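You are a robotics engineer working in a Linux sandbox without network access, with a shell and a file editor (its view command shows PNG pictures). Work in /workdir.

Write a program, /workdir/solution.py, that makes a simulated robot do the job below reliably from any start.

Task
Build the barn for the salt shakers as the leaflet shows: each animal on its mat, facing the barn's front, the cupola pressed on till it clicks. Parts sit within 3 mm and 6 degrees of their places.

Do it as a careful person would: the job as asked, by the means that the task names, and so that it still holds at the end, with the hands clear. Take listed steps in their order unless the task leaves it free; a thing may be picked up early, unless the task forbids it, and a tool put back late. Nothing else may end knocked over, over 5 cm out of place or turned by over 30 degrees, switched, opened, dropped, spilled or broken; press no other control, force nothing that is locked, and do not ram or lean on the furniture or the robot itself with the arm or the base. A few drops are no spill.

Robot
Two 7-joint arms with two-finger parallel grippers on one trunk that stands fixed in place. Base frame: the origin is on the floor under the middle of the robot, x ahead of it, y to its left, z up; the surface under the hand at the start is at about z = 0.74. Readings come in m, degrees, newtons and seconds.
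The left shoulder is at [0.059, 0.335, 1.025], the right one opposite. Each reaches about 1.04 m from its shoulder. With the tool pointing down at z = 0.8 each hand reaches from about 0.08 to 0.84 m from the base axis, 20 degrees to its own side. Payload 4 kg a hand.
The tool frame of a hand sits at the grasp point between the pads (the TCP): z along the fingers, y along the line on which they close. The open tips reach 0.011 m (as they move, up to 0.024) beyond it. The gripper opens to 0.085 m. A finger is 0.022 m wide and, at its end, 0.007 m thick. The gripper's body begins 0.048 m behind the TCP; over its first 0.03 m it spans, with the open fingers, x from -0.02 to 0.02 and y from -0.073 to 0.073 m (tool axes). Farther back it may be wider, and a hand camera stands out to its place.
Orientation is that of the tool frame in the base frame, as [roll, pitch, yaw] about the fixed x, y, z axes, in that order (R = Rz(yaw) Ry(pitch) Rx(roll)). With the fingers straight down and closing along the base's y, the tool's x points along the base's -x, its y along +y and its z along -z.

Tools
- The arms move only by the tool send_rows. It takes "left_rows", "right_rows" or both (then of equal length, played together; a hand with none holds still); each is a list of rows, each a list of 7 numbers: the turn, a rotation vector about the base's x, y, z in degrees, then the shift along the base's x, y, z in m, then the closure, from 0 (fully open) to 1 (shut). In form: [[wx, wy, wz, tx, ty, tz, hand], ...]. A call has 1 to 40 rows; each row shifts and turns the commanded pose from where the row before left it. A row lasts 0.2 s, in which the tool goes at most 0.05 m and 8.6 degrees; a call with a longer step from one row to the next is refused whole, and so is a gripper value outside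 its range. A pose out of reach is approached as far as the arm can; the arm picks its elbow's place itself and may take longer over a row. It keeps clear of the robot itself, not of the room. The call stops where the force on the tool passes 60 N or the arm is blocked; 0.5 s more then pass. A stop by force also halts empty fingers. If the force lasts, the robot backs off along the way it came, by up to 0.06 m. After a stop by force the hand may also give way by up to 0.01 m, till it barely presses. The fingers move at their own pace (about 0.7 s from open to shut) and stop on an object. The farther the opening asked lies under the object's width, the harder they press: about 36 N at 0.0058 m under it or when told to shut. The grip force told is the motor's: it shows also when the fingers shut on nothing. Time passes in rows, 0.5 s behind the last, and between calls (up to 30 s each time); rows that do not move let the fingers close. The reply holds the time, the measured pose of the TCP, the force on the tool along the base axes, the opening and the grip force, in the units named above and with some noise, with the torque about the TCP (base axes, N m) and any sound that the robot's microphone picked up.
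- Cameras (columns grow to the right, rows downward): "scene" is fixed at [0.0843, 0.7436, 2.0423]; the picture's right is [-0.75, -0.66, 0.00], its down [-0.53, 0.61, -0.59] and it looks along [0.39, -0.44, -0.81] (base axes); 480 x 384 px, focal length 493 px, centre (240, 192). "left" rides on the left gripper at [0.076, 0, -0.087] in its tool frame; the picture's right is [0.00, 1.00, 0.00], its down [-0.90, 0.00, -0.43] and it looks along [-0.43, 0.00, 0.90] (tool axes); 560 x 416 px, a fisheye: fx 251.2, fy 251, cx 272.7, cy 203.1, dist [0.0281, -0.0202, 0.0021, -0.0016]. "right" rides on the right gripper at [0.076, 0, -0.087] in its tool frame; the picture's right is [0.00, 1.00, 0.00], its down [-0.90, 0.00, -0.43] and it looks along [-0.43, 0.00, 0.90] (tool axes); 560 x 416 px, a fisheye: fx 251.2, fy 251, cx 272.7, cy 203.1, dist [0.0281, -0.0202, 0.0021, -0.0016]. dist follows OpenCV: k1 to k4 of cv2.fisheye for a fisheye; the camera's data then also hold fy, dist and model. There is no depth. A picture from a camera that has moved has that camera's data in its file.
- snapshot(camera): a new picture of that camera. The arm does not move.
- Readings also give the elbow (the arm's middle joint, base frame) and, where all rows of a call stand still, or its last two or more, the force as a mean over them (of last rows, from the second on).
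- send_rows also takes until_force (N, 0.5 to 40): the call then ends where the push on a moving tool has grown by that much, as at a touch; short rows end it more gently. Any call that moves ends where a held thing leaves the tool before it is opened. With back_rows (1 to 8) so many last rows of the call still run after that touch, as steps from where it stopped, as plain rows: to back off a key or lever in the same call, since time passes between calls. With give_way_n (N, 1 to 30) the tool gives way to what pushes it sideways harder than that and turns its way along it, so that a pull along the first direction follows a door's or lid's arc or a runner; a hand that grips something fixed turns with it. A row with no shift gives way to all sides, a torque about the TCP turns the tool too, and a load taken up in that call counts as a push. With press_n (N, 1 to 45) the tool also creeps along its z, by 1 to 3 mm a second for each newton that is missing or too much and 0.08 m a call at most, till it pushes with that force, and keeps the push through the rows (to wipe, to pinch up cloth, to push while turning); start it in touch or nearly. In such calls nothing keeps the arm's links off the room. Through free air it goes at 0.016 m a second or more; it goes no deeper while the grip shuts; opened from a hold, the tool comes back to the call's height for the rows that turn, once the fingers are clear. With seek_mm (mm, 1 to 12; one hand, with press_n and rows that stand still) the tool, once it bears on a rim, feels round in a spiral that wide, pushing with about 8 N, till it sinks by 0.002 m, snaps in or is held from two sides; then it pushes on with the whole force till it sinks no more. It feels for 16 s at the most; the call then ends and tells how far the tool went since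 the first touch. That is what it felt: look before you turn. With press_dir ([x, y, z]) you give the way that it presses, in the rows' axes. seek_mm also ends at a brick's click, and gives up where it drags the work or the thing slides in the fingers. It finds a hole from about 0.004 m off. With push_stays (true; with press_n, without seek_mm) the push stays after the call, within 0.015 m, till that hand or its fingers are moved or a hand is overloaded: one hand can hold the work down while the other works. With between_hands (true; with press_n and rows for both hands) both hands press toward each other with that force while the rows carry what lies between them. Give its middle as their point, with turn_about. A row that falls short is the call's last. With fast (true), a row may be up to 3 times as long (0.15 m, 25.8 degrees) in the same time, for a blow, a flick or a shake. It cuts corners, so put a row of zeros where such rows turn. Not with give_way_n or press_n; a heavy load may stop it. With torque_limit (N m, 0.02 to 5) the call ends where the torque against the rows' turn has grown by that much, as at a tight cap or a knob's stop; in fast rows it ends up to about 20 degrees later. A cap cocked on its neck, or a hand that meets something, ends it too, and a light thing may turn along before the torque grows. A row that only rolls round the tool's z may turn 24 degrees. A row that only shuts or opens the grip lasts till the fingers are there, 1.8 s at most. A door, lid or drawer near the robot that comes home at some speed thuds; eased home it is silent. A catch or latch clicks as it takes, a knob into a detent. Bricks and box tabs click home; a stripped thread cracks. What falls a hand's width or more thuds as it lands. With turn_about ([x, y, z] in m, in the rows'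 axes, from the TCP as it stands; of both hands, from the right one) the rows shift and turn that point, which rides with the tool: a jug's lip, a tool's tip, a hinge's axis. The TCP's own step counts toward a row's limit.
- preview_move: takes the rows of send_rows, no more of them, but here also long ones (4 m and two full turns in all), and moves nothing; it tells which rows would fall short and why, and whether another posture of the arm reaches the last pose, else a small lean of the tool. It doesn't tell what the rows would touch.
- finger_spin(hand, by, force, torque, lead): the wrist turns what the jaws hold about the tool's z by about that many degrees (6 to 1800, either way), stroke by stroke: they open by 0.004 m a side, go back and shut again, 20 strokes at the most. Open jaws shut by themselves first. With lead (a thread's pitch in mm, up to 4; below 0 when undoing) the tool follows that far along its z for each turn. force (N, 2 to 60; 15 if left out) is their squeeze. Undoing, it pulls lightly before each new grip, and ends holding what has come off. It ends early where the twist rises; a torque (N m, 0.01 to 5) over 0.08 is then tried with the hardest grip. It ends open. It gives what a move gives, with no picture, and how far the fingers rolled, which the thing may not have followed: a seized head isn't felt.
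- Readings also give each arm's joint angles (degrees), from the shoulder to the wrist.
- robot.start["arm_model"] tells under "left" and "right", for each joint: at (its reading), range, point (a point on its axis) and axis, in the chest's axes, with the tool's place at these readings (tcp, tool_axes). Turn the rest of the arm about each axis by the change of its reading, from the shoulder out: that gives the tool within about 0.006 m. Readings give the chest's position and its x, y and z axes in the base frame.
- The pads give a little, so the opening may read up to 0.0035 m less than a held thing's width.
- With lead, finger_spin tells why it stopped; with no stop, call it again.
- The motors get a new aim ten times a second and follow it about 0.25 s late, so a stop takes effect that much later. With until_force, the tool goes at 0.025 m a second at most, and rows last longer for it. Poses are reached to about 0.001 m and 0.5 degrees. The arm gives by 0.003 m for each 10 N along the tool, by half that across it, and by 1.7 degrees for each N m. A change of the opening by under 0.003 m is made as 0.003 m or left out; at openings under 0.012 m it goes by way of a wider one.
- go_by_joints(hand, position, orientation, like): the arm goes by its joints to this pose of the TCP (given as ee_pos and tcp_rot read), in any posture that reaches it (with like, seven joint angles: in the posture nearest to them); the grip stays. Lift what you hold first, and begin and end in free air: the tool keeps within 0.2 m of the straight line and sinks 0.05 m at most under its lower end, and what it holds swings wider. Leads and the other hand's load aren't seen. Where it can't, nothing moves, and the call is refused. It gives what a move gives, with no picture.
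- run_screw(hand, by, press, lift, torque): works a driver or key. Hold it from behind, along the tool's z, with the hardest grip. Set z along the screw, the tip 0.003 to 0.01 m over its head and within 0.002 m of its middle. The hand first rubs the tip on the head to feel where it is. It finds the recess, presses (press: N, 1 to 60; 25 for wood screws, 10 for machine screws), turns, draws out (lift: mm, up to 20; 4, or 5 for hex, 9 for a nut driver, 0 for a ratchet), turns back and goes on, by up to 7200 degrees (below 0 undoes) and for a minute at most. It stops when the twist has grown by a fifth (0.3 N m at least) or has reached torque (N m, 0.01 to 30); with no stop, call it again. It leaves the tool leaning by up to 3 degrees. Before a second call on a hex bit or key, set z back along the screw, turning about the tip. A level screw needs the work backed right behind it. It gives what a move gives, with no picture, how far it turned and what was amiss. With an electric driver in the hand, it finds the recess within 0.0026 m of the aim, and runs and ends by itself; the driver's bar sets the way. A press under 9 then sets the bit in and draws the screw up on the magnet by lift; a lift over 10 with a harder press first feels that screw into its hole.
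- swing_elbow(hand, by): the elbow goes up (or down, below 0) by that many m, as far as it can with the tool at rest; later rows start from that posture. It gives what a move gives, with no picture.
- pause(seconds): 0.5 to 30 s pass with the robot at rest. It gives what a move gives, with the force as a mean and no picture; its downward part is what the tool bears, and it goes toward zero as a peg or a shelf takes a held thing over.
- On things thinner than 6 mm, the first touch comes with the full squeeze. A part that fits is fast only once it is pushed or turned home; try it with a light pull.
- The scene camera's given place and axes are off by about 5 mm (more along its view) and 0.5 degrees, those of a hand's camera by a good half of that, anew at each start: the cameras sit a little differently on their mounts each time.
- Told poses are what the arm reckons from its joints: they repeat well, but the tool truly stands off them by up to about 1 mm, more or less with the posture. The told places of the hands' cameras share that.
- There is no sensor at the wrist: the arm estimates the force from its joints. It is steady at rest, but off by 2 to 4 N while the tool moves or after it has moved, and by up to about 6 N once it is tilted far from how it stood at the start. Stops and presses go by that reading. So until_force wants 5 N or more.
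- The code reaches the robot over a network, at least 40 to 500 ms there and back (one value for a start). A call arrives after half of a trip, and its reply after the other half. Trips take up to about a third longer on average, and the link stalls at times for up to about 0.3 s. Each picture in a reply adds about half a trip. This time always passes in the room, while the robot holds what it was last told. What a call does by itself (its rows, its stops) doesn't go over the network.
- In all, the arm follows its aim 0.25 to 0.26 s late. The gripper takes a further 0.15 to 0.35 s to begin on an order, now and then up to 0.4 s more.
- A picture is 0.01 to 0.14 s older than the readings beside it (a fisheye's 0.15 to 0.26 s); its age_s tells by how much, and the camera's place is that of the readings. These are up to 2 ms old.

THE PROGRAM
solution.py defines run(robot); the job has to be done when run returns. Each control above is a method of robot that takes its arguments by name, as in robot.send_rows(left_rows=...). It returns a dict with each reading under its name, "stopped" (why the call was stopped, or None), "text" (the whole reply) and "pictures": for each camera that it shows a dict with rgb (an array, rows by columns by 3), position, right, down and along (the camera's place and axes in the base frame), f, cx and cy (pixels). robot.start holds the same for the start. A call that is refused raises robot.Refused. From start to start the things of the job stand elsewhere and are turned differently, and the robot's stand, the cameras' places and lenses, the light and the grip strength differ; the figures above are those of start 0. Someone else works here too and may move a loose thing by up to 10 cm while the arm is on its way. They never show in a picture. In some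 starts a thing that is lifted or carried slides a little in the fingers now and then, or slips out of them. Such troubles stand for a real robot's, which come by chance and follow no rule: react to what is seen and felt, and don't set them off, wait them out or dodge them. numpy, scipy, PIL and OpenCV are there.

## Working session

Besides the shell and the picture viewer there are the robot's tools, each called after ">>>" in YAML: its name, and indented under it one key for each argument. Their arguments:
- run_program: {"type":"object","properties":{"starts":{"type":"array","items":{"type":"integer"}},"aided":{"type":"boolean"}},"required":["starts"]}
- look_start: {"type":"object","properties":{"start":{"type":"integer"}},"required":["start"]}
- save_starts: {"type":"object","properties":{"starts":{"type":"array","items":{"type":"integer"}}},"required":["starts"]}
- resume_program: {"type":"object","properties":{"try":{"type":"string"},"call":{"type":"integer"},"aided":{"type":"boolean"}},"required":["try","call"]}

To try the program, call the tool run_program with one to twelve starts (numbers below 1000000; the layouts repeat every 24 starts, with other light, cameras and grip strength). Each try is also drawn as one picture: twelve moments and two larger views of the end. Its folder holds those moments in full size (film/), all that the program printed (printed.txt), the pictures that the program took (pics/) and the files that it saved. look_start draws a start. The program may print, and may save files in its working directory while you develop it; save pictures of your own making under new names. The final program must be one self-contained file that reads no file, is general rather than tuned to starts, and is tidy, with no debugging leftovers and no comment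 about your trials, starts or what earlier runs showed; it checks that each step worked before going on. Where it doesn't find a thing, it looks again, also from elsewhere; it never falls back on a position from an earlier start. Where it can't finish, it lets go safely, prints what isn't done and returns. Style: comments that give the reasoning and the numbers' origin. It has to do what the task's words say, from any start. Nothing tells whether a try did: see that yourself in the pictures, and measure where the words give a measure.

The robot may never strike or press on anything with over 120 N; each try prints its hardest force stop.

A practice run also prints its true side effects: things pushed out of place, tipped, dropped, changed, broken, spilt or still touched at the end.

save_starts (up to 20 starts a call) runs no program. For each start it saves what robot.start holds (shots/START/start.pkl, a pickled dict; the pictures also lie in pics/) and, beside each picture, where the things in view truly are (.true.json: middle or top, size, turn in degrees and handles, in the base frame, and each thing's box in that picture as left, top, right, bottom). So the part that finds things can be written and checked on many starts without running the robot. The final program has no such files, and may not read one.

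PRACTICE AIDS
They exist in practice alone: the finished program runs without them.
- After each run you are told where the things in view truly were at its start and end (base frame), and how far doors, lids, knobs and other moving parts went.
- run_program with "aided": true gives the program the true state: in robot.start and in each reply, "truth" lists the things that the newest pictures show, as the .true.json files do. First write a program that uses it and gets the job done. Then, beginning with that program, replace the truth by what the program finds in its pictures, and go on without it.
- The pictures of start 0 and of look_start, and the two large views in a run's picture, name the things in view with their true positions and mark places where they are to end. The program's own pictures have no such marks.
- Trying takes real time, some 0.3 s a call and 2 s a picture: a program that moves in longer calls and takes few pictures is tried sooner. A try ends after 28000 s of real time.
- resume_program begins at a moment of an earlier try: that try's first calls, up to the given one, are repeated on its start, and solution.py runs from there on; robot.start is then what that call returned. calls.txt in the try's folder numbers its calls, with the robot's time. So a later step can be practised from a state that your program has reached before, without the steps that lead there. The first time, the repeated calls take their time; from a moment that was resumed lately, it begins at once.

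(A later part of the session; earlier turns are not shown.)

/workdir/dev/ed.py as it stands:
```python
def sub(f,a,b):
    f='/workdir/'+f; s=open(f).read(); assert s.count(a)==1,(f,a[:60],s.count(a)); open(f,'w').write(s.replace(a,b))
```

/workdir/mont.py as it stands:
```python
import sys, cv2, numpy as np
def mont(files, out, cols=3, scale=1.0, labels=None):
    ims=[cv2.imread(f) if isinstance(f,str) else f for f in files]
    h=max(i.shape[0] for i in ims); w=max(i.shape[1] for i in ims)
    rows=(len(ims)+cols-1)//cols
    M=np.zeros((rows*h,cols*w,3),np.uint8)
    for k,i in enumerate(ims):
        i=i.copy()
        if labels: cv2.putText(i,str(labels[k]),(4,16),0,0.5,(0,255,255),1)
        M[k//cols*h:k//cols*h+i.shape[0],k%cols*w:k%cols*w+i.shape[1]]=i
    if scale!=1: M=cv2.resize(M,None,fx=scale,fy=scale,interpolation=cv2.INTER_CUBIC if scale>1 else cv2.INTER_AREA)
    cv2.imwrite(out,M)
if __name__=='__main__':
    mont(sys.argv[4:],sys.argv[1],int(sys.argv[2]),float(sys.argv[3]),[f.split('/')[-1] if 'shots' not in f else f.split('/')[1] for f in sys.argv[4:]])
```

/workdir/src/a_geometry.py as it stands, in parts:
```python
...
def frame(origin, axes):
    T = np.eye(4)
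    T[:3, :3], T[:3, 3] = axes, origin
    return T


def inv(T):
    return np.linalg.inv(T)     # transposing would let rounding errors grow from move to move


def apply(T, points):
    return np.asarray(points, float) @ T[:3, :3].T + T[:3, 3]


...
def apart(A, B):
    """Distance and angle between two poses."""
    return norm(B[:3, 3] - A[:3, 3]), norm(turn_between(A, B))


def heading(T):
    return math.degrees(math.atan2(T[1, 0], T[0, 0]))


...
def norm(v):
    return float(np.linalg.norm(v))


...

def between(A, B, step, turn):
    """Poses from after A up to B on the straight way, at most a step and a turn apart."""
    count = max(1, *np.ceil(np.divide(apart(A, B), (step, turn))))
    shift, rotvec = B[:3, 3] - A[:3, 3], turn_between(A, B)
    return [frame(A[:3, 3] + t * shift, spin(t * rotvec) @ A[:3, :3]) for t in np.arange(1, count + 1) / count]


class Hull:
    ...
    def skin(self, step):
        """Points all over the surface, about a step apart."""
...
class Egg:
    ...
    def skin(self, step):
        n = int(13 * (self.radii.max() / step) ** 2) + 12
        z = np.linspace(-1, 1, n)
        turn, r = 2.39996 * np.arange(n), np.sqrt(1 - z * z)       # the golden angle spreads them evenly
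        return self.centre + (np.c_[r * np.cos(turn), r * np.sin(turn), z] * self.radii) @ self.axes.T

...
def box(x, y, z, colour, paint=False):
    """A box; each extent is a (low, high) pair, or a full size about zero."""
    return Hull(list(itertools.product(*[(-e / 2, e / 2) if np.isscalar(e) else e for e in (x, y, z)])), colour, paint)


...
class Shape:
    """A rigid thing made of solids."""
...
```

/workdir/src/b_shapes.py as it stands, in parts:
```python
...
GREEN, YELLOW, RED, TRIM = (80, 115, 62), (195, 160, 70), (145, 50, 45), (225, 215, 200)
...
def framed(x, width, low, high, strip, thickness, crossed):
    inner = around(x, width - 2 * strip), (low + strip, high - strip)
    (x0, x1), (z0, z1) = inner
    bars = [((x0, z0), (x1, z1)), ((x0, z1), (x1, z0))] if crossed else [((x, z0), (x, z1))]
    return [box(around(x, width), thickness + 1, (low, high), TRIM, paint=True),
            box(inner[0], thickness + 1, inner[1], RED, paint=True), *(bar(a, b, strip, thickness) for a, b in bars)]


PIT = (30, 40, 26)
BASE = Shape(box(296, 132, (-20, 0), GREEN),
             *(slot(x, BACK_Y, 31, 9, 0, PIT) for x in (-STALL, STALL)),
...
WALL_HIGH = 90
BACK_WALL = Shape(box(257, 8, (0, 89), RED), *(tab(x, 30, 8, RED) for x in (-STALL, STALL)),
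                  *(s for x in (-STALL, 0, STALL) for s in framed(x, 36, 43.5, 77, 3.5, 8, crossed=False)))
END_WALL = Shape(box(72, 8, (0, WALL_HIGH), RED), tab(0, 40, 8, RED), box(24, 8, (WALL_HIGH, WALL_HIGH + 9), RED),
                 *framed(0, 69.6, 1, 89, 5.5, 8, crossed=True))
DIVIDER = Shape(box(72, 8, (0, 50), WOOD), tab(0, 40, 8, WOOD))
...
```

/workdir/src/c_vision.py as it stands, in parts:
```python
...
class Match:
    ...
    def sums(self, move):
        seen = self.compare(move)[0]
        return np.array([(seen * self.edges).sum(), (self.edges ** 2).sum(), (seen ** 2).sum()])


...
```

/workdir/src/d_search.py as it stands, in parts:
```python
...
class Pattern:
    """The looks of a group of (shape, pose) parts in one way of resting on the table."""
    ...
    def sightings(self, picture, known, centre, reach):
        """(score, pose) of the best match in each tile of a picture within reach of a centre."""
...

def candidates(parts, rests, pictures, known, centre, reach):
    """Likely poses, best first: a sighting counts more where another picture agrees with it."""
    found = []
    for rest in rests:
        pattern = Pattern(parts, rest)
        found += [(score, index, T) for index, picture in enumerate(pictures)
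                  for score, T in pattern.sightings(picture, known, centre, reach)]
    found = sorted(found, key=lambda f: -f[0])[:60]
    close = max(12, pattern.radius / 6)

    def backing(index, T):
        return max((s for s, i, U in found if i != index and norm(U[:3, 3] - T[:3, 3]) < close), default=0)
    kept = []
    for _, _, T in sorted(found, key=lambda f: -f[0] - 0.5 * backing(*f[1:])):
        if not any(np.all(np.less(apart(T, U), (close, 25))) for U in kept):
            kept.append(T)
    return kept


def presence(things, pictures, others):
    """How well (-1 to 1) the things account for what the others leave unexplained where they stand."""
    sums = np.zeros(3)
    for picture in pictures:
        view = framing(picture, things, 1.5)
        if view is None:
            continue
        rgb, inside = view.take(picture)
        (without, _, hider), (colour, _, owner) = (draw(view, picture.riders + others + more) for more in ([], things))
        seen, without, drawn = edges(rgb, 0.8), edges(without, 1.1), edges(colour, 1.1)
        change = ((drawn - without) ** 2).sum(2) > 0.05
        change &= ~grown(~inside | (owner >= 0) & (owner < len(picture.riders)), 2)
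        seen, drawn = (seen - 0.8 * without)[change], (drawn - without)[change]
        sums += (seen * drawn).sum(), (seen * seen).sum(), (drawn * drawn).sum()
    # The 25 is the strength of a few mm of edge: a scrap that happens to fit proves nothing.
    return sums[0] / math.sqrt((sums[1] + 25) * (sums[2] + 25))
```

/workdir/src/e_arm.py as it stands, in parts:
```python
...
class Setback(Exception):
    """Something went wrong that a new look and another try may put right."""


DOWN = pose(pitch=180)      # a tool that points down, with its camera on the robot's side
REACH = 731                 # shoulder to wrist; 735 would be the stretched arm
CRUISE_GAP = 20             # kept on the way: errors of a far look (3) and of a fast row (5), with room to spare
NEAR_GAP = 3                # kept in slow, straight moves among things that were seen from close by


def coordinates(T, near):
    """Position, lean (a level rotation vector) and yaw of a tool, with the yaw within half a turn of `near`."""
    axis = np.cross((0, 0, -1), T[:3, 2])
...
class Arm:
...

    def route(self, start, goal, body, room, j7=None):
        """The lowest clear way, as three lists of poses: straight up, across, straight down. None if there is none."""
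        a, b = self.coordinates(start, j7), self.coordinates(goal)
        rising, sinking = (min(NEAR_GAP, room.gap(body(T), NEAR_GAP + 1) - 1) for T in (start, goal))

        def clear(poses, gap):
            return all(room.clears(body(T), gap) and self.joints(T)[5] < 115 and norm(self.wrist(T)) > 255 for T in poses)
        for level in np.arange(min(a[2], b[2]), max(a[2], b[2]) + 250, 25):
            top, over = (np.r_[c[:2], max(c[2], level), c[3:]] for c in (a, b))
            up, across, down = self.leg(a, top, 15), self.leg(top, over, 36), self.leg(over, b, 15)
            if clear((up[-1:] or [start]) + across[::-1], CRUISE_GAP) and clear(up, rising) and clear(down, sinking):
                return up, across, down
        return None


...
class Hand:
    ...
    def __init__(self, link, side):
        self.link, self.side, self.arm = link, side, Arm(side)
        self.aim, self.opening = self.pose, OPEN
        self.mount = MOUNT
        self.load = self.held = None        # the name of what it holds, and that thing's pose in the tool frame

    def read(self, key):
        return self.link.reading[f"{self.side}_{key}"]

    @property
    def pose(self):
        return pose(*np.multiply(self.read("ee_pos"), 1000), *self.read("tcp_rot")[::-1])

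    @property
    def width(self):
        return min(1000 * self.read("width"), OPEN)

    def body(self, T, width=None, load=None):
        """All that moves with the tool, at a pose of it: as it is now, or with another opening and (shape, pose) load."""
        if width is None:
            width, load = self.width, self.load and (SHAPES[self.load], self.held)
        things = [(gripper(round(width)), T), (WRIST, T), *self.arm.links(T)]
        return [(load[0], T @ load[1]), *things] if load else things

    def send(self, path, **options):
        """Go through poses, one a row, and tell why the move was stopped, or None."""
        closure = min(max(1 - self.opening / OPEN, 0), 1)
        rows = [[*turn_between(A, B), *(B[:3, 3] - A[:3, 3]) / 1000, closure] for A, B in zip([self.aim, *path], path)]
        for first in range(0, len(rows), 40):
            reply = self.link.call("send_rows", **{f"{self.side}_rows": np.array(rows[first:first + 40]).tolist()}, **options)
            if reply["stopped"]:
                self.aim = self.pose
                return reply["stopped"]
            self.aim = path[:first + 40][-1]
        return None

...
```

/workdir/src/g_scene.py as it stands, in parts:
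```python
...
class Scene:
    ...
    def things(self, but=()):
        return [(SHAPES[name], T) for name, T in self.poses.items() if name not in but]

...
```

```bash
cd /workdir && cat dev/lab.py dev/fail.py dev/ed.py; ls runs dev dev/layouts | head -120
```

```text
"dev helpers on top of the src pieces"
import glob,pickle,json,sys,time,os
os.environ.setdefault('OMP_NUM_THREADS','1'); os.environ.setdefault('OPENBLAS_NUM_THREADS','1')
sys.path.insert(0,'/workdir')
for _f in sorted(glob.glob('/workdir/src/*.py')): exec(compile(open(_f).read(),_f,'exec'))
from mont import mont
np.set_printoptions(precision=2,suppress=True,linewidth=200)
def told_cam(c):
    R=np.array([c['right'],c['down'],c['along']]).T; U,_,V=np.linalg.svd(R)
    return frame(np.array(c['position'])*1000,U@V)
def d6(d): return frame(d[:3],spin(np.array(d[3:6],float)))
def to6(T): return np.r_[T[:3,3],Rotation.from_matrix(T[:3,:3]).as_rotvec(degrees=True)]
def survey_pics(n): return pickle.load(open(glob.glob(f'/workdir/runs/00[89]_start{n}/shots.pkl')[0],'rb'))
def shots(r): return pickle.load(open(f'/workdir/runs/{r}/shots.pkl','rb'))
def xyy(T): return np.array([*T[:3,3],heading(T)])
def view_of(pic,target,half,n):
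    o=pic.camera[:3,3]; d=norm(target-o); p=2*half/d/n
    return View(aimed(o,np.array(target,float)),p,-p*(n-1)/2,-p*(n-1)/2,n,n)
def outline(view,things):
    col,near,own=draw(view,things)
    l=np.log(col+10); e=np.zeros(near.shape,bool)
    e[:,1:]|=(np.abs(l[:,1:]-l[:,:-1]).max(2)>0.07)|(np.abs(near[:,1:]-near[:,:-1])>0.02*near[:,1:]); e[1:]|=(np.abs(l[1:]-l[:-1]).max(2)>0.07)|(np.abs(near[1:]-near[:-1])>0.02*near[1:])
    return e,col
def overlay(pic,things,target,half,n=300,gamma=0.8,view=None,both=False,alpha=0.6):
    v=view or view_of(pic,target,half,n); rgb,_=v.take(pic); im=np.clip(255*(np.maximum(rgb,0)/255)**gamma,0,255)
    e,col=outline(v,things+pic.riders); raw=im.copy(); im[e]=im[e]*(1-alpha)+alpha*np.array([0,255,255])
    if both: im=np.vstack([raw,np.clip(255*(col/255)**gamma,0,255),im]) if both==2 else np.vstack([raw,im])
    return np.uint8(im[...,::-1])
def shape_fit(build,p0,sig,views,iters=6,times=2,verbose=True,step=None,blur=1.15,freeze=None):
    """build(p,k) -> (things, others, picture) for view k. views: list of View. sig: prior sd per parameter"""
    p=np.array(p0,float); sig=np.array(sig,float); free=np.flatnonzero(sig)
    step=np.minimum(sig*0.3,np.where(sig>=8,2.0,0.3)) if step is None else np.array(step,float)
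    def rend(p,k,full=False):
        th,ot,pic,v=build(p,k,views[k]); col,near,own=draw(v.finer(times),th+ot)
        e=edges(cv2.resize(col,(v.width,v.height),interpolation=cv2.INTER_AREA),blur)
        if not full: return e
        own=cv2.resize(own,(v.width,v.height),interpolation=cv2.INTER_NEAREST_EXACT); near=cv2.resize(near,(v.width,v.height),interpolation=cv2.INTER_NEAREST_EXACT)
        mine=(own>=0)&(own<len(th)); rgb,inside=v.take(pic); sp=cv2.dilate(near*mine,np.ones((7,7),np.uint8))
        return e,edges(rgb,0.8),(sp>0)&~grown(~inside|((near*~mine>1.04*sp)&(sp>0)),3)
    for it in range(iters):
        H=np.zeros((len(free),)*2); g=np.zeros(len(free)); S=np.zeros(3)
        for k in range(len(views)):
            e,s,m=rend(p,k,True); B=lambda a:cv2.GaussianBlur(a,(0,0),2.5)
            es,ee,ss=B((e*s).sum(2)),B((e*e).sum(2)),B((s*s).sum(2))
            gain=np.clip(es/(ee+0.02),0,1.3); w=1/(0.1+np.maximum(ss-gain*es,0)); m&=ee>0.05
            gw=(gain*np.sqrt(w))[m][:,None]; r=((s-gain[...,None]*e)[m]*np.sqrt(w[m])[:,None]).ravel()
            S+=[(e*s)[m].sum(),(e*e)[m].sum(),(s*s)[m].sum()]
            J=np.zeros((len(free),len(r)),np.float32)
            for j,i in enumerate(free):
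                if freeze and freeze(i,k): continue
                a=p.copy(); a[i]+=step[i]; b=p.copy(); b[i]-=step[i]
                J[j]=((rend(a,k)-rend(b,k))[m]*gw).ravel()/(2*step[i])
            H+=J@J.T; g+=J@r
        H=H/60+np.diag(1/sig[free]**2); g=g/60-(p-p0)[free]/sig[free]**2
        d=np.linalg.solve(H,g); d=np.clip(d*1.2,-4*step[free],4*step[free]); p[free]+=d
        if verbose: print(it,'score %.3f'%(S[0]/np.sqrt(S[1]*S[2])),'max step %.2f'%np.abs(d/step[free]).max(),flush=True)
    sd=np.zeros(len(p)); sd[free]=np.sqrt(np.diag(np.linalg.inv(H)))
    return p,sd
I4=np.eye(4); DOWN=pose(pitch=180)
CAL=pickle.load(open('/workdir/dev/calib.pkl','rb'))
CAL[(15,'right')]=np.load('/workdir/dev/c15r.npy')[:6]
def mk(c,n,blur=0.8):
    T=told_cam(c); w=c.get('width',0.0852)*1000; w=OPEN if w>84 else round(w)
    return Picture(c,T@d6(CAL[(n,c['hand'])]),[(gripper(w),T@inv(MOUNT))],blur)
def truth(S):
    o={}
    for c in S:
        for t in c.get('truth') or []:
            if t not in o.setdefault(t['name'],[]): o[t['name']].append(t)
    return o
def tpose(t,z): return pose(t['centre'][0]*1000,t['centre'][1]*1000,z,t['yaw'])
import re
class Snip:
    "source with «value» or «value|sd» marks; the snippet must set PARTS=[(shape,pose)..]"
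    def __init__(s,src):
        s.bits=re.split('«(.*?)»',src); m=[b.split('|') for b in s.bits[1::2]]
        s.p=np.array([float(a[0]) for a in m]); s.sig=np.array([float(a[1]) if len(a)>1 else 2. for a in m]); s.cache={}
    def text(s,p,nd=None,marks=False):
        b=list(s.bits)
        f=lambda v:repr(float(v)) if nd is None else ('%g'%(round(v,nd)+0))
        b[1::2]=[('«%s|%g»'%(f(v),g) if marks else f(v)) for v,g in zip(p,s.sig)]
        return ''.join(b)
    def make(s,p=None):
        p=s.p if p is None else p; k=p.tobytes()
        if k not in s.cache:
            if len(s.cache)>400: s.cache.clear()
            env=dict(globals()); exec(s.text(p),env); s.cache[k]=env['PARTS']
        return s.cache[k]
def snip_fit(sn,pics,poses,views,others=None,iters=4,times=2,blur=1.1):
    def build(p,k,v): return [(s,poses[k]@q) for s,q in sn.make(p)],(others[k] if others else [])+pics[k].riders,pics[k],v
    sn.p,sd=shape_fit(build,sn.p,sn.sig,views,iters=iters,times=times,blur=blur); return sd
def auto_view(pic,parts,T,c=1): return Match(pic,[(s,T@q) for s,q in parts],[],c).view
def colours(pics,things_k,views):
    "median seen colour for each drawn colour, relative to the table/ref"
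    acc={}
    for p,th,v in zip(pics,things_k,views):
        col,near,own=draw(v,th+p.riders); flat=draw(v,[(Shape(*s.solids,shaded=False),T) for s,T in th]+p.riders)[0]; rgb,ins=v.take(p)
        key=(flat@[65536,256,1]).astype(int)
        for k in np.unique(key):
            m=cv2.erode(np.uint8((key==k)&ins),np.ones((2,2),np.uint8))>0
            if m.sum()>3: acc.setdefault(k,[]).append(rgb[m]/(col[m]/flat[m]))
    return {(k>>16,(k>>8)&255,k&255):np.median(np.concatenate(v),0) for k,v in acc.items()}
def model_fit(name,pics,T0,rounds=2,freedom=(30,30,1,.5,.5,30),iters=2,times=1,others=None,joint=False,show=None):
    sn=Snip(open(f'/workdir/dev/s_{name}.txt').read())
    for r in range(rounds):
        if joint: poses=[fit(sn.make(),T0,pics,others or [],freedom=freedom).pose]*len(pics)
        else: poses=[fit(sn.make(),T0,[p],others or [],freedom=freedom).pose for p in pics]
        views=[auto_view(p,sn.make(),T) for p,T in zip(pics,poses)]
        sd=snip_fit(sn,pics,poses,views,others=[others]*len(pics) if others else None,iters=iters,times=times)
    print(sn.text(sn.p,1)); print(sd); print(np.mean([xyy(T) for T in poses],0),np.std([xyy(T) for T in poses],0))
    open(f'/workdir/dev/s_{name}.out','w').write(sn.text(sn.p,2,True))
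    th=[[(s,T@q) for s,q in sn.make()]+(others or []) for T in poses]
    c=colours(pics,th,views)
    for k,v in c.items(): print(tuple(map(int,k)),v.round())
    return sn,poses,th
def pix_ray(p,u,v):
    L=p.lens; x=(u+.5-L['cx'])/L['f']; y=(v+.5-L['cy'])/L['fy']; td=math.hypot(x,y); t=td
    for _ in range(8): t=td/np.polyval([*L['dist'][::-1],1],t*t)
    return p.camera[:3,:3]@[math.sin(t)*x/td,math.sin(t)*y/td,math.cos(t)]
def triang(obs):
    A=np.zeros((3,3)); b=np.zeros(3)
    for p,u,v in obs: d=pix_ray(p,u,v); P=np.eye(3)-np.outer(d,d); A+=P; b+=P@p.camera[:3,3]
    return np.linalg.solve(A,b)
def planar(p,T,w,h,res=0.25,step=10):
    "picture of the x-z plane of T"
    u=(np.arange(int(w/res))+.5)*res-w/2; v=h-(np.arange(int(h/res))+.5)*res
    P=np.dstack(np.broadcast_arrays(u[None],0*u[None],v[:,None])); U,V,ins=p.pixels(apply(inv(p.camera)@T,P))
    im=np.uint8(np.clip(255*(np.maximum(cv2.remap(p.rgb,U,V,cv2.INTER_CUBIC),0)/255)**.8,0,255))[...,::-1].copy()
    for x in range(-int(w/2/step)*step,int(w/2)+1,step):
        for z in range(0,h,step): cv2.drawMarker(im,(int((x+w/2)/res),int((h-z)/res)),(255,255,0),cv2.MARKER_CROSS,5 if x%50 or z%50 else 13,1)
    return im
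def layout(n):
    o=pickle.load(open(f'/workdir/dev/layouts/{n}.pkl','rb'))
    if n==2: o['vane']=pose(721,290,746.2,-114)@pose(0,8,roll=100)
    if n in(3,4,8,16): del o['leaflet']
    o['loft'][2,3]=740+LOFT_THICK
    for k,v in RACK_PLACES.items(): o[k]=o['rack']@pose(*v)
    return o
def topmap(o,res=4,extra=()):
    H=20000; v=View(frame((650,0,740+H),np.array([[0,-1,0],[-1,0,0],[0,0,-1.]])),res/H,-700/H,-450/H,int(1400/res),int(900/res))
    im=np.uint8(np.clip(draw(v,[(SHAPES[k],T) for k,T in o.items()]+list(extra))[0][...,::-1],0,255)).copy()
    px=lambda x,y:(int((700-y)/res),int((1100-x)/res))
    for s in(1,-1): cv2.circle(im,px(59,335*s),int(720/res),(255,0,0),1)
    for x in range(300,1100,100): cv2.line(im,px(x,10),px(x,-10),(0,0,0),1+(x==500))
    return im
def mosaic(pics,res=4,z=740):
    X,Y=np.meshgrid(1250-res*np.arange(int(1150/res)),850-res*np.arange(int(1700/res)),indexing='ij'); P=np.dstack([X,Y,0*X+z]); out=np.zeros((*X.shape,3),np.float32); best=np.full(X.shape,1e9)
    for p in pics:
        L=apply(inv(p.camera),P); u,v,ins=p.pixels(L); d=np.linalg.norm(L,axis=2)+400*((v>225)&(abs(u-273)>40)|(v>330)); m=ins&(d<best)
        out[m]=cv2.remap(p.rgb,u,v,cv2.INTER_LINEAR)[m]; best[m]=d[m]
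    im=np.uint8(np.clip(out[...,::-1],0,255)).copy()
    for x in range(200,1300,100):
        for y in range(-800,900,100): cv2.circle(im,(int((850-y)/res),int((1250-x)/res)),1+(x==500 or y==0),(255,255,0),-1)
    return im
def devrun(r): return pickle.load(open(f'/workdir/runs/{r}/dev.pkl','rb'))
def load_pic(r,meta):
    (n,side),cam,tool,w,op,ow=meta; f=picfile(r,n); assert side in f
    d=json.load(open(f[:-3]+'json')); d['rgb']=cv2.imread(f)[...,::-1]
    p=Picture(d,cam,[(gripper(round(w)),tool),(gripper(round(ow)),op),(WRIST,op)]); p.n=(n,side); return p
def event(r,kind,name,k=0):
    e=[e for e in devrun(r)['events'] if e['kind']==kind and e['name']==name][k]
    sc=Scene(); sc.poses,sc.supports=e['poses'],e['supports']
    return e,sc,[load_pic(r,m) for m in e['pics']]

def picfile(r,n):
    calls=[int(l.split()[0]) for l in open(f'/workdir/runs/{r}/calls.txt') if 'snapshot' in l]
    fs=sorted((f for f in glob.glob(f'/workdir/runs/{r}/pics/*.png') if '/000_' not in f),key=lambda f:int(os.path.basename(f).split('_')[0]))
    return dict(zip(calls[::-1],fs[::-1]))[n]
def run_fit(src,names,runs,kinds=('measure',),maxpics=16,rounds=2,iters=2,freedom=(2,2,2,1.5,1.5,1.5),pick=None):
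    "refit a shape's parameters on the pictures of measure events"
    sn=Snip(src); pics=[];poses=[];others=[]
    for r in runs:
        for e in devrun(r)['events']:
            if e['kind'] in kinds and e['name'] in names and (pick is None or pick(e)):
                sc=Scene(); sc.poses,sc.supports=e['poses'],e['supports']
                for m in e['pics']: pics.append(load_pic(r,m)); poses.append(e['T']); others.append(sc.things([e['name']]))
    idx=np.linspace(0,len(pics)-1,min(maxpics,len(pics))).round().astype(int); pics,poses,others=([a[i] for i in idx] for a in (pics,poses,others))
    for _ in range(rounds):
        poses=[fit(sn.make(),T,[p],o,freedom=freedom,levels=(3,1.7,1)).pose for p,T,o in zip(pics,poses,others)]
        views=[auto_view(p,sn.make(),T) for p,T in zip(pics,poses)]
        sd=snip_fit(sn,pics,poses,views,others=others,iters=iters,times=1)
    print(sn.text(sn.p,1)); print(sd)
    return sn,pics,poses,others
__name__='x'
exec(open('dev/mock.py').read())
def failed(n):
    b=M(Fake(n)); b.n=n; P,S,H=pickle.load(open(f'v/fail{n}.pkl','rb')); b.scene.poses,b.scene.supports=P,S
    for h,(aim,load,held,w) in zip(b.hands,H): h.aim,h.load,h.held=aim,load,held; b.link.robot.T[h.side]=aim; b.link.robot.upd(h.side); b.link.robot.r[h.side+'_width']=w/1000
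    b.link.reading=b.link.robot.r
    return b
def side_view(things,eye,target=(520,0,950),f=420,n=400):
    v=View(aimed(np.array(eye,float),np.array(target,float)),1/f,-n/2/f,-n/2/f,n,n)
    return np.uint8(np.clip(draw(v,things)[0][...,::-1],0,255)).copy()
def sub(f,a,b):
    f='/workdir/'+f; s=open(f).read(); assert s.count(a)==1,(f,a[:60],s.count(a)); open(f,'w').write(s.replace(a,b))
dev:
c15l.npy
c15r.npy
calib.pkl
cam.py
data.py
ed.py
fail.py
fit_animal.py
gp.pkl
grip0.py
lab.py
layouts
mock.py
overlay.py
s_cow.out
s_cow.txt
s_cupola.out
s_cupola.txt
s_hen.out
s_hen.txt
s_loft.out
s_loft.txt
s_owl.out
s_owl.txt
s_pig.out
s_pig.txt
s_rabbit.out
s_rabbit.txt
s_rack.txt
s_roof.out
s_roof.txt
s_vane.out
s_vane.txt
survey_test.py
x1.py
x2.py
x3.py
x4.py
x5.py
xlib.py

dev/layouts:
0.pkl
1.pkl
10.pkl
11.pkl
12.pkl
13.pkl
14.pkl
15.pkl
16.pkl
17.pkl
18.pkl
19.pkl
2.pkl
20.pkl
21.pkl
22.pkl
23.pkl
3.pkl
4.pkl
5.pkl
6.pkl
7.pkl
8.pkl
9.pkl

runs:
002_start1
004_start0
005_start15
006_start15
007_start15
007_start39
008_start0
008_start1
008_start10
008_start11
008_start2
008_start3
008_start4
008_start5
008_start6
008_start7
008_start8
008_start9
009_start12
009_start13
009_start14
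009_start15
009_start16
009_start17
009_start18
009_start19
009_start20
009_start21
009_start22
009_start23
010_start0
010_start15
010_start4
010_start6
011_start0
011_start15
011_start4
011_start7
012_start15
013_start15
014_start15
015_start15
016_start15
017_start25
017_start27
017_start29
017_start32
017_start33
017_start35
017_start37
017_start38
```

```bash
cd /workdir && cp -r src src_v1 && grep -v "   \. " runs/016_start15/log.txt | cut -c1-170 | sed -n '/===== cupola/,$p' | head -40; grep -A14 "GRIP right gate\|GRIP rail" runs/01[15]_start15/log.txt | grep -o "w[0-9.]* " | tr '\n' ' '; echo; grep -h "left the tool" runs/*/log.txt | cut -c1-400 | head -3; grep -h "press_n" runs/016_start15/log.txt | cut -c1-330; python -c "import scipy,cv2,numpy,sys;print(scipy.__version__,cv2.__version__,numpy.__version__,sys.version)"
```

```text
 380  995.4 ===== cupola
 382 1000.6 refit cupola True p0.92 moved [ 0.5 -0.3  0.  -0.2] at [ 366.3 -432.8  740.  -119.8]
 382 1000.6 GRIP cupola right tip [-2.2 -1.3 13.3] w 32 lean 15 open 52 margin 8.0
 392 1026.2 refit base True p0.86 moved [0.2 0.2 0.  0. ] at [560.  -45.3 760.  -83.8]
 392 1026.2 measure cupola views [392, 391] p0.86 shift [ 0.9  0.  -0.6 -0.7 -0.6  1.7] rel [  -0.3   -0.2   16.8   -0.9    1.1 -158. ]
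 394 1031.6 lower True above 0.5
 402 1047.3 refit base True p0.84 moved [-0.1 -0.5  0.   0. ] at [559.6 -45.2 760.  -83.8]
 402 1047.3 measure cupola views [401, 400] p0.87 shift [ 0.9  0.1  0.2  0.4 -1.1  1.1] rel [  -0.6    0.5    0.7   -1.9   -0.6 -158.6]
 402 1047.3 ===== click_on
 404 1049.9 refit base True p0.83 moved [ 0.   0.8  0.  -0.2] at [560.4 -45.2 760.  -84. ]
 408 1060.9 ===== vane
 410 1066.6 refit vane True p0.87 moved [ 0.3 -0.1 -0.6  0.1] at [ 717.3 -120.6  745.6    5.9]
 410 1066.6 GRIP vane right tip [ 0.   1.1 13.9] w 52.2 lean 36 open 59 margin 8.0
 417 1084.6 !! travel the right hand was stopped: stopped in row 29 (right hand): the held thing left the tool; the commanded pose is now the measured one
 417 1084.6 !! place the right hand was stopped: stopped in row 29 (right hand): the held thing left the tool; the commanded pose is now the measured one
 417 1084.6 !! fit_in the right hand was stopped: stopped in row 29 (right hand): the held thing left the tool; the commanded pose is now the measured one
 417 1084.6 Traceback (most recent call last):
  File "solution.py", line 1826, in build
    job()
    ~~~^^
  File "solution.py", line 1930, in <lambda>
    b.fit_in = lambda name: old_fit_in(name) if name in todo else None
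                            ~~~~~~~~~~^^^^^^
  File "solution.py", line 1870, in new
    try: r = old(self, *a, **k)
             ~~~^^^^^^^^^^^^^^^
  File "solution.py", line 1776, in fit_in
    self.carry(name, lambda: [self.scene.poses["base"] @ place for place in places], support)
    ~~~~~~~~~~^^^^^^^^^^^^^^^^^^^^^^^^^^^^^^^^^^^^^^^^^^^^^^^^^^^^^^^^^^^^^^^^^^^^^^^^^^^^^^^
  File "solution.py", line 1590, in carry
    self.place(plan.hand, plan.grasp, lambda: goals()[plan.goal], support)
    ~~~~~~~~~~^^^^^^^^^^^^^^^^^^^^^^^^^^^^^^^^^^^^^^^^^^^^^^^^^^^^^^^^^^^^
  File "solution.py", line 1870, in new
    try: r = old(self, *a, **k)
             ~~~^^^^^^^^^^^^^^^
  File "solution.py", line 1563, in place
    tool = self.line_up(hand, goal, support)
  File "solution.py", line 1524, in line_up
    self.travel(hand, hover(name, goal(), self.scene.room()) @ inv(hand.held))
    ~~~~~~~~~~~^^^^^^^^^^^^^^^^^^^^^^^^^^^^^^^^^^^^^^^^^^^^^^^^^^^^^^^^^^^^^^^
w  w84.8  w84.8  w68.0  w68.0  w68.0  w68.0  w85.1  w68.0  w68.0  w84.8  w84.8  w  w25.6  w25.6  w6.1  w6.1  w6.1  w6.1  w85.1  w6.1  w6.1  w6.1  w12.8  
  75  227.8    . l 24  [748.3 289.2 916.8] F [-0.7  2.5 -0.5] w0.0 q [ -6  65 -16  24   0  92 -89] left joints allow a turn about the tool's z of: [270.0, -90.0] | stopped in row 4 (left hand): the held thing left the tool; the commanded pose is now the measured one
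  75  227.8 !! travel the left hand was stopped: stopped in row 4 (left hand): the held thing left the tool; the commanded pose is now the measured one
  75  227.8 !! place the left hand was stopped: stopped in row 4 (left hand): the held thing left the tool; the commanded pose is now the measured one
 407 1058.2    . r 15 {'press_n': 30} [ 567.1  -44.1 1058.3] F [-1.7 -1.3 28.9] w0.0 q [ 19  40 -25  49  16  92 -68] heard: snap
1.16.1 4.12.0 2.3.5 3.13.15 (main, Aug  5 2026, 12:25:43) [GCC 15.3.0]
```

```bash
cd /workdir && cat > t.py <<'EOF'
exec(open('dev/ed.py').read())
B='src/b_shapes.py'
sub(B,'BASE = Shape(box(296, 132, (-20, 0), GREEN),','BASE = Shape(box(296, 132, (-18, 0), GREEN),')
sub(B,'framed(x, 36, 43.5, 77, 3.5, 8, crossed=False)','framed(x, 35.6, 43.9, 77.2, 3.3, 8, crossed=False)')
sub(B,'''box(24, 8, (WALL_HIGH, WALL_HIGH + 9), RED),
                 *framed(0, 69.6, 1, 89, 5.5, 8, crossed=True))''','''box(23.3, 8, (WALL_HIGH, 98), RED),
                 *framed(0, 69.5, 1.5, 88.5, 5.3, 8, crossed=True))''')
A='src/a_geometry.py'
sub(A,'''def heading(T):''','''def within(A, B, distance, turn):
    return bool(np.all(np.less(apart(A, B), (distance, turn))))


def heading(T):''')
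sub(A,'''def between(A, B, step, turn):''','''def bounds(things):
    """The low and the high corner of the box round some (shape, pose) things."""
    points = np.concatenate([apply(T, shape.skin(12)) for shape, T in things])
    return points.min(0), points.max(0)


def between(A, B, step, turn):''')
E='src/e_arm.py'
sub(E,'''    """Something went wrong that a new look and another try may put right."""

''','''    """Something went wrong that a new look and another try may put right."""


class Missing(Setback):
    """A thing is not where it was thought to be. `last` is its last known pose, if it is not in the scene."""

    def __init__(self, name, why, last=None):
        super().__init__(f"the {name} {why}")
        self.name, self.last = name, last

''')
sub(E,'''NEAR_GAP = 3 ''','''LOADED_GAP = 28             # and room for a load to slide down in the fingers
NEAR_GAP = 3 ''')
sub(E,'''def route(self, start, goal, body, room, j7=None):''','''def route(self, start, goal, body, room, cruising, j7=None):''')
sub(E,'''across[::-1], CRUISE_GAP)''','''across[::-1], cruising)''')
sub(E,'''        self.load = self.held = None        # the name of what it holds, and that thing's pose in the tool frame
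''','''        self.load = self.grasp = None       # the name of what it holds, and how
''')
sub(E,'''    def body(self, T, width=None, load=None):''','''    @property
    def held(self):
        """The load's pose in the tool frame."""
        return inv(self.grasp.tool)

    def body(self, T, width=None, load=None):''')
sub(E,'''    def send(self, path, **options):''','''    def check_load(self):
        """The thinnest thing held is 3 thick, so fingers that are nearer than 1.2 are empty."""
        if self.load and self.width < 1.2:
            name, self.load = self.load, None
            raise Missing(name, "has slipped out of the fingers", self.pose @ self.held)

    def send(self, path, **options):''')
sub(E,'''            if reply["stopped"]:
                self.aim = self.pose
                return reply["stopped"]
            self.aim = path[:first + 40][-1]
''','''            self.aim = self.pose if reply["stopped"] else path[:first + 40][-1]
            self.check_load()
            if reply["stopped"]:
                return reply["stopped"]
''')
D='src/d_search.py'
s=open(D).read()
i=s.index('def candidates(')
s=s[:i]+'''def candidates(parts, rests, pictures, known, centre, reach):
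    """Likely poses, best first, each with the place of the camera that saw it.
    A sighting counts more where another picture agrees with it."""
    found = []
    for rest in rests:
        pattern = Pattern(parts, rest)
        found += [(score, index, T) for index, picture in enumerate(pictures)
                  for score, T in pattern.sightings(picture, known, centre, reach)]
    found = sorted(found, key=lambda f: -f[0])[:60]
    close = max(12, pattern.radius / 6)

    def backing(index, T):
        return max((s for s, i, U in found if i != index and norm(U[:3, 3] - T[:3, 3]) < close), default=0)
    kept = []
    for _, index, T in sorted(found, key=lambda f: -f[0] - 0.5 * backing(*f[1:])):
        if not any(within(T, U, close, 25) for U, _ in kept):
            kept.append((T, pictures[index].camera[:3, 3]))
    return kept


def presence(things, pictures, others, doubt=0):
    """How well (-1 to 1) the things account for what the others leave unexplained where they stand.
    The less of them the pictures show, the nearer this is to `doubt`."""
'''+s[s.index('    sums = np.zeros(3)',i):].replace('return sums[0] / math','return (sums[0] + 25 * doubt) / math')
open(D,'w').write(s)
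EOF
python t.py && grep -B1 -A3 "left the tool" runs/016_start15/calls.txt | head; grep " 417 " runs/016_start15/log.txt | head -1 | cut -c1-200
```

```text
 417 1084.6    . r 40  [ 692.3 -130.6 1105.3] F [ 3.8 -0.4  2.4] w39.2 q [ -8  51 -31  34 -14  90 -69] heard: thud | stopped in row 29 (right hand): the held thing left the tool; the commanded pose is
```

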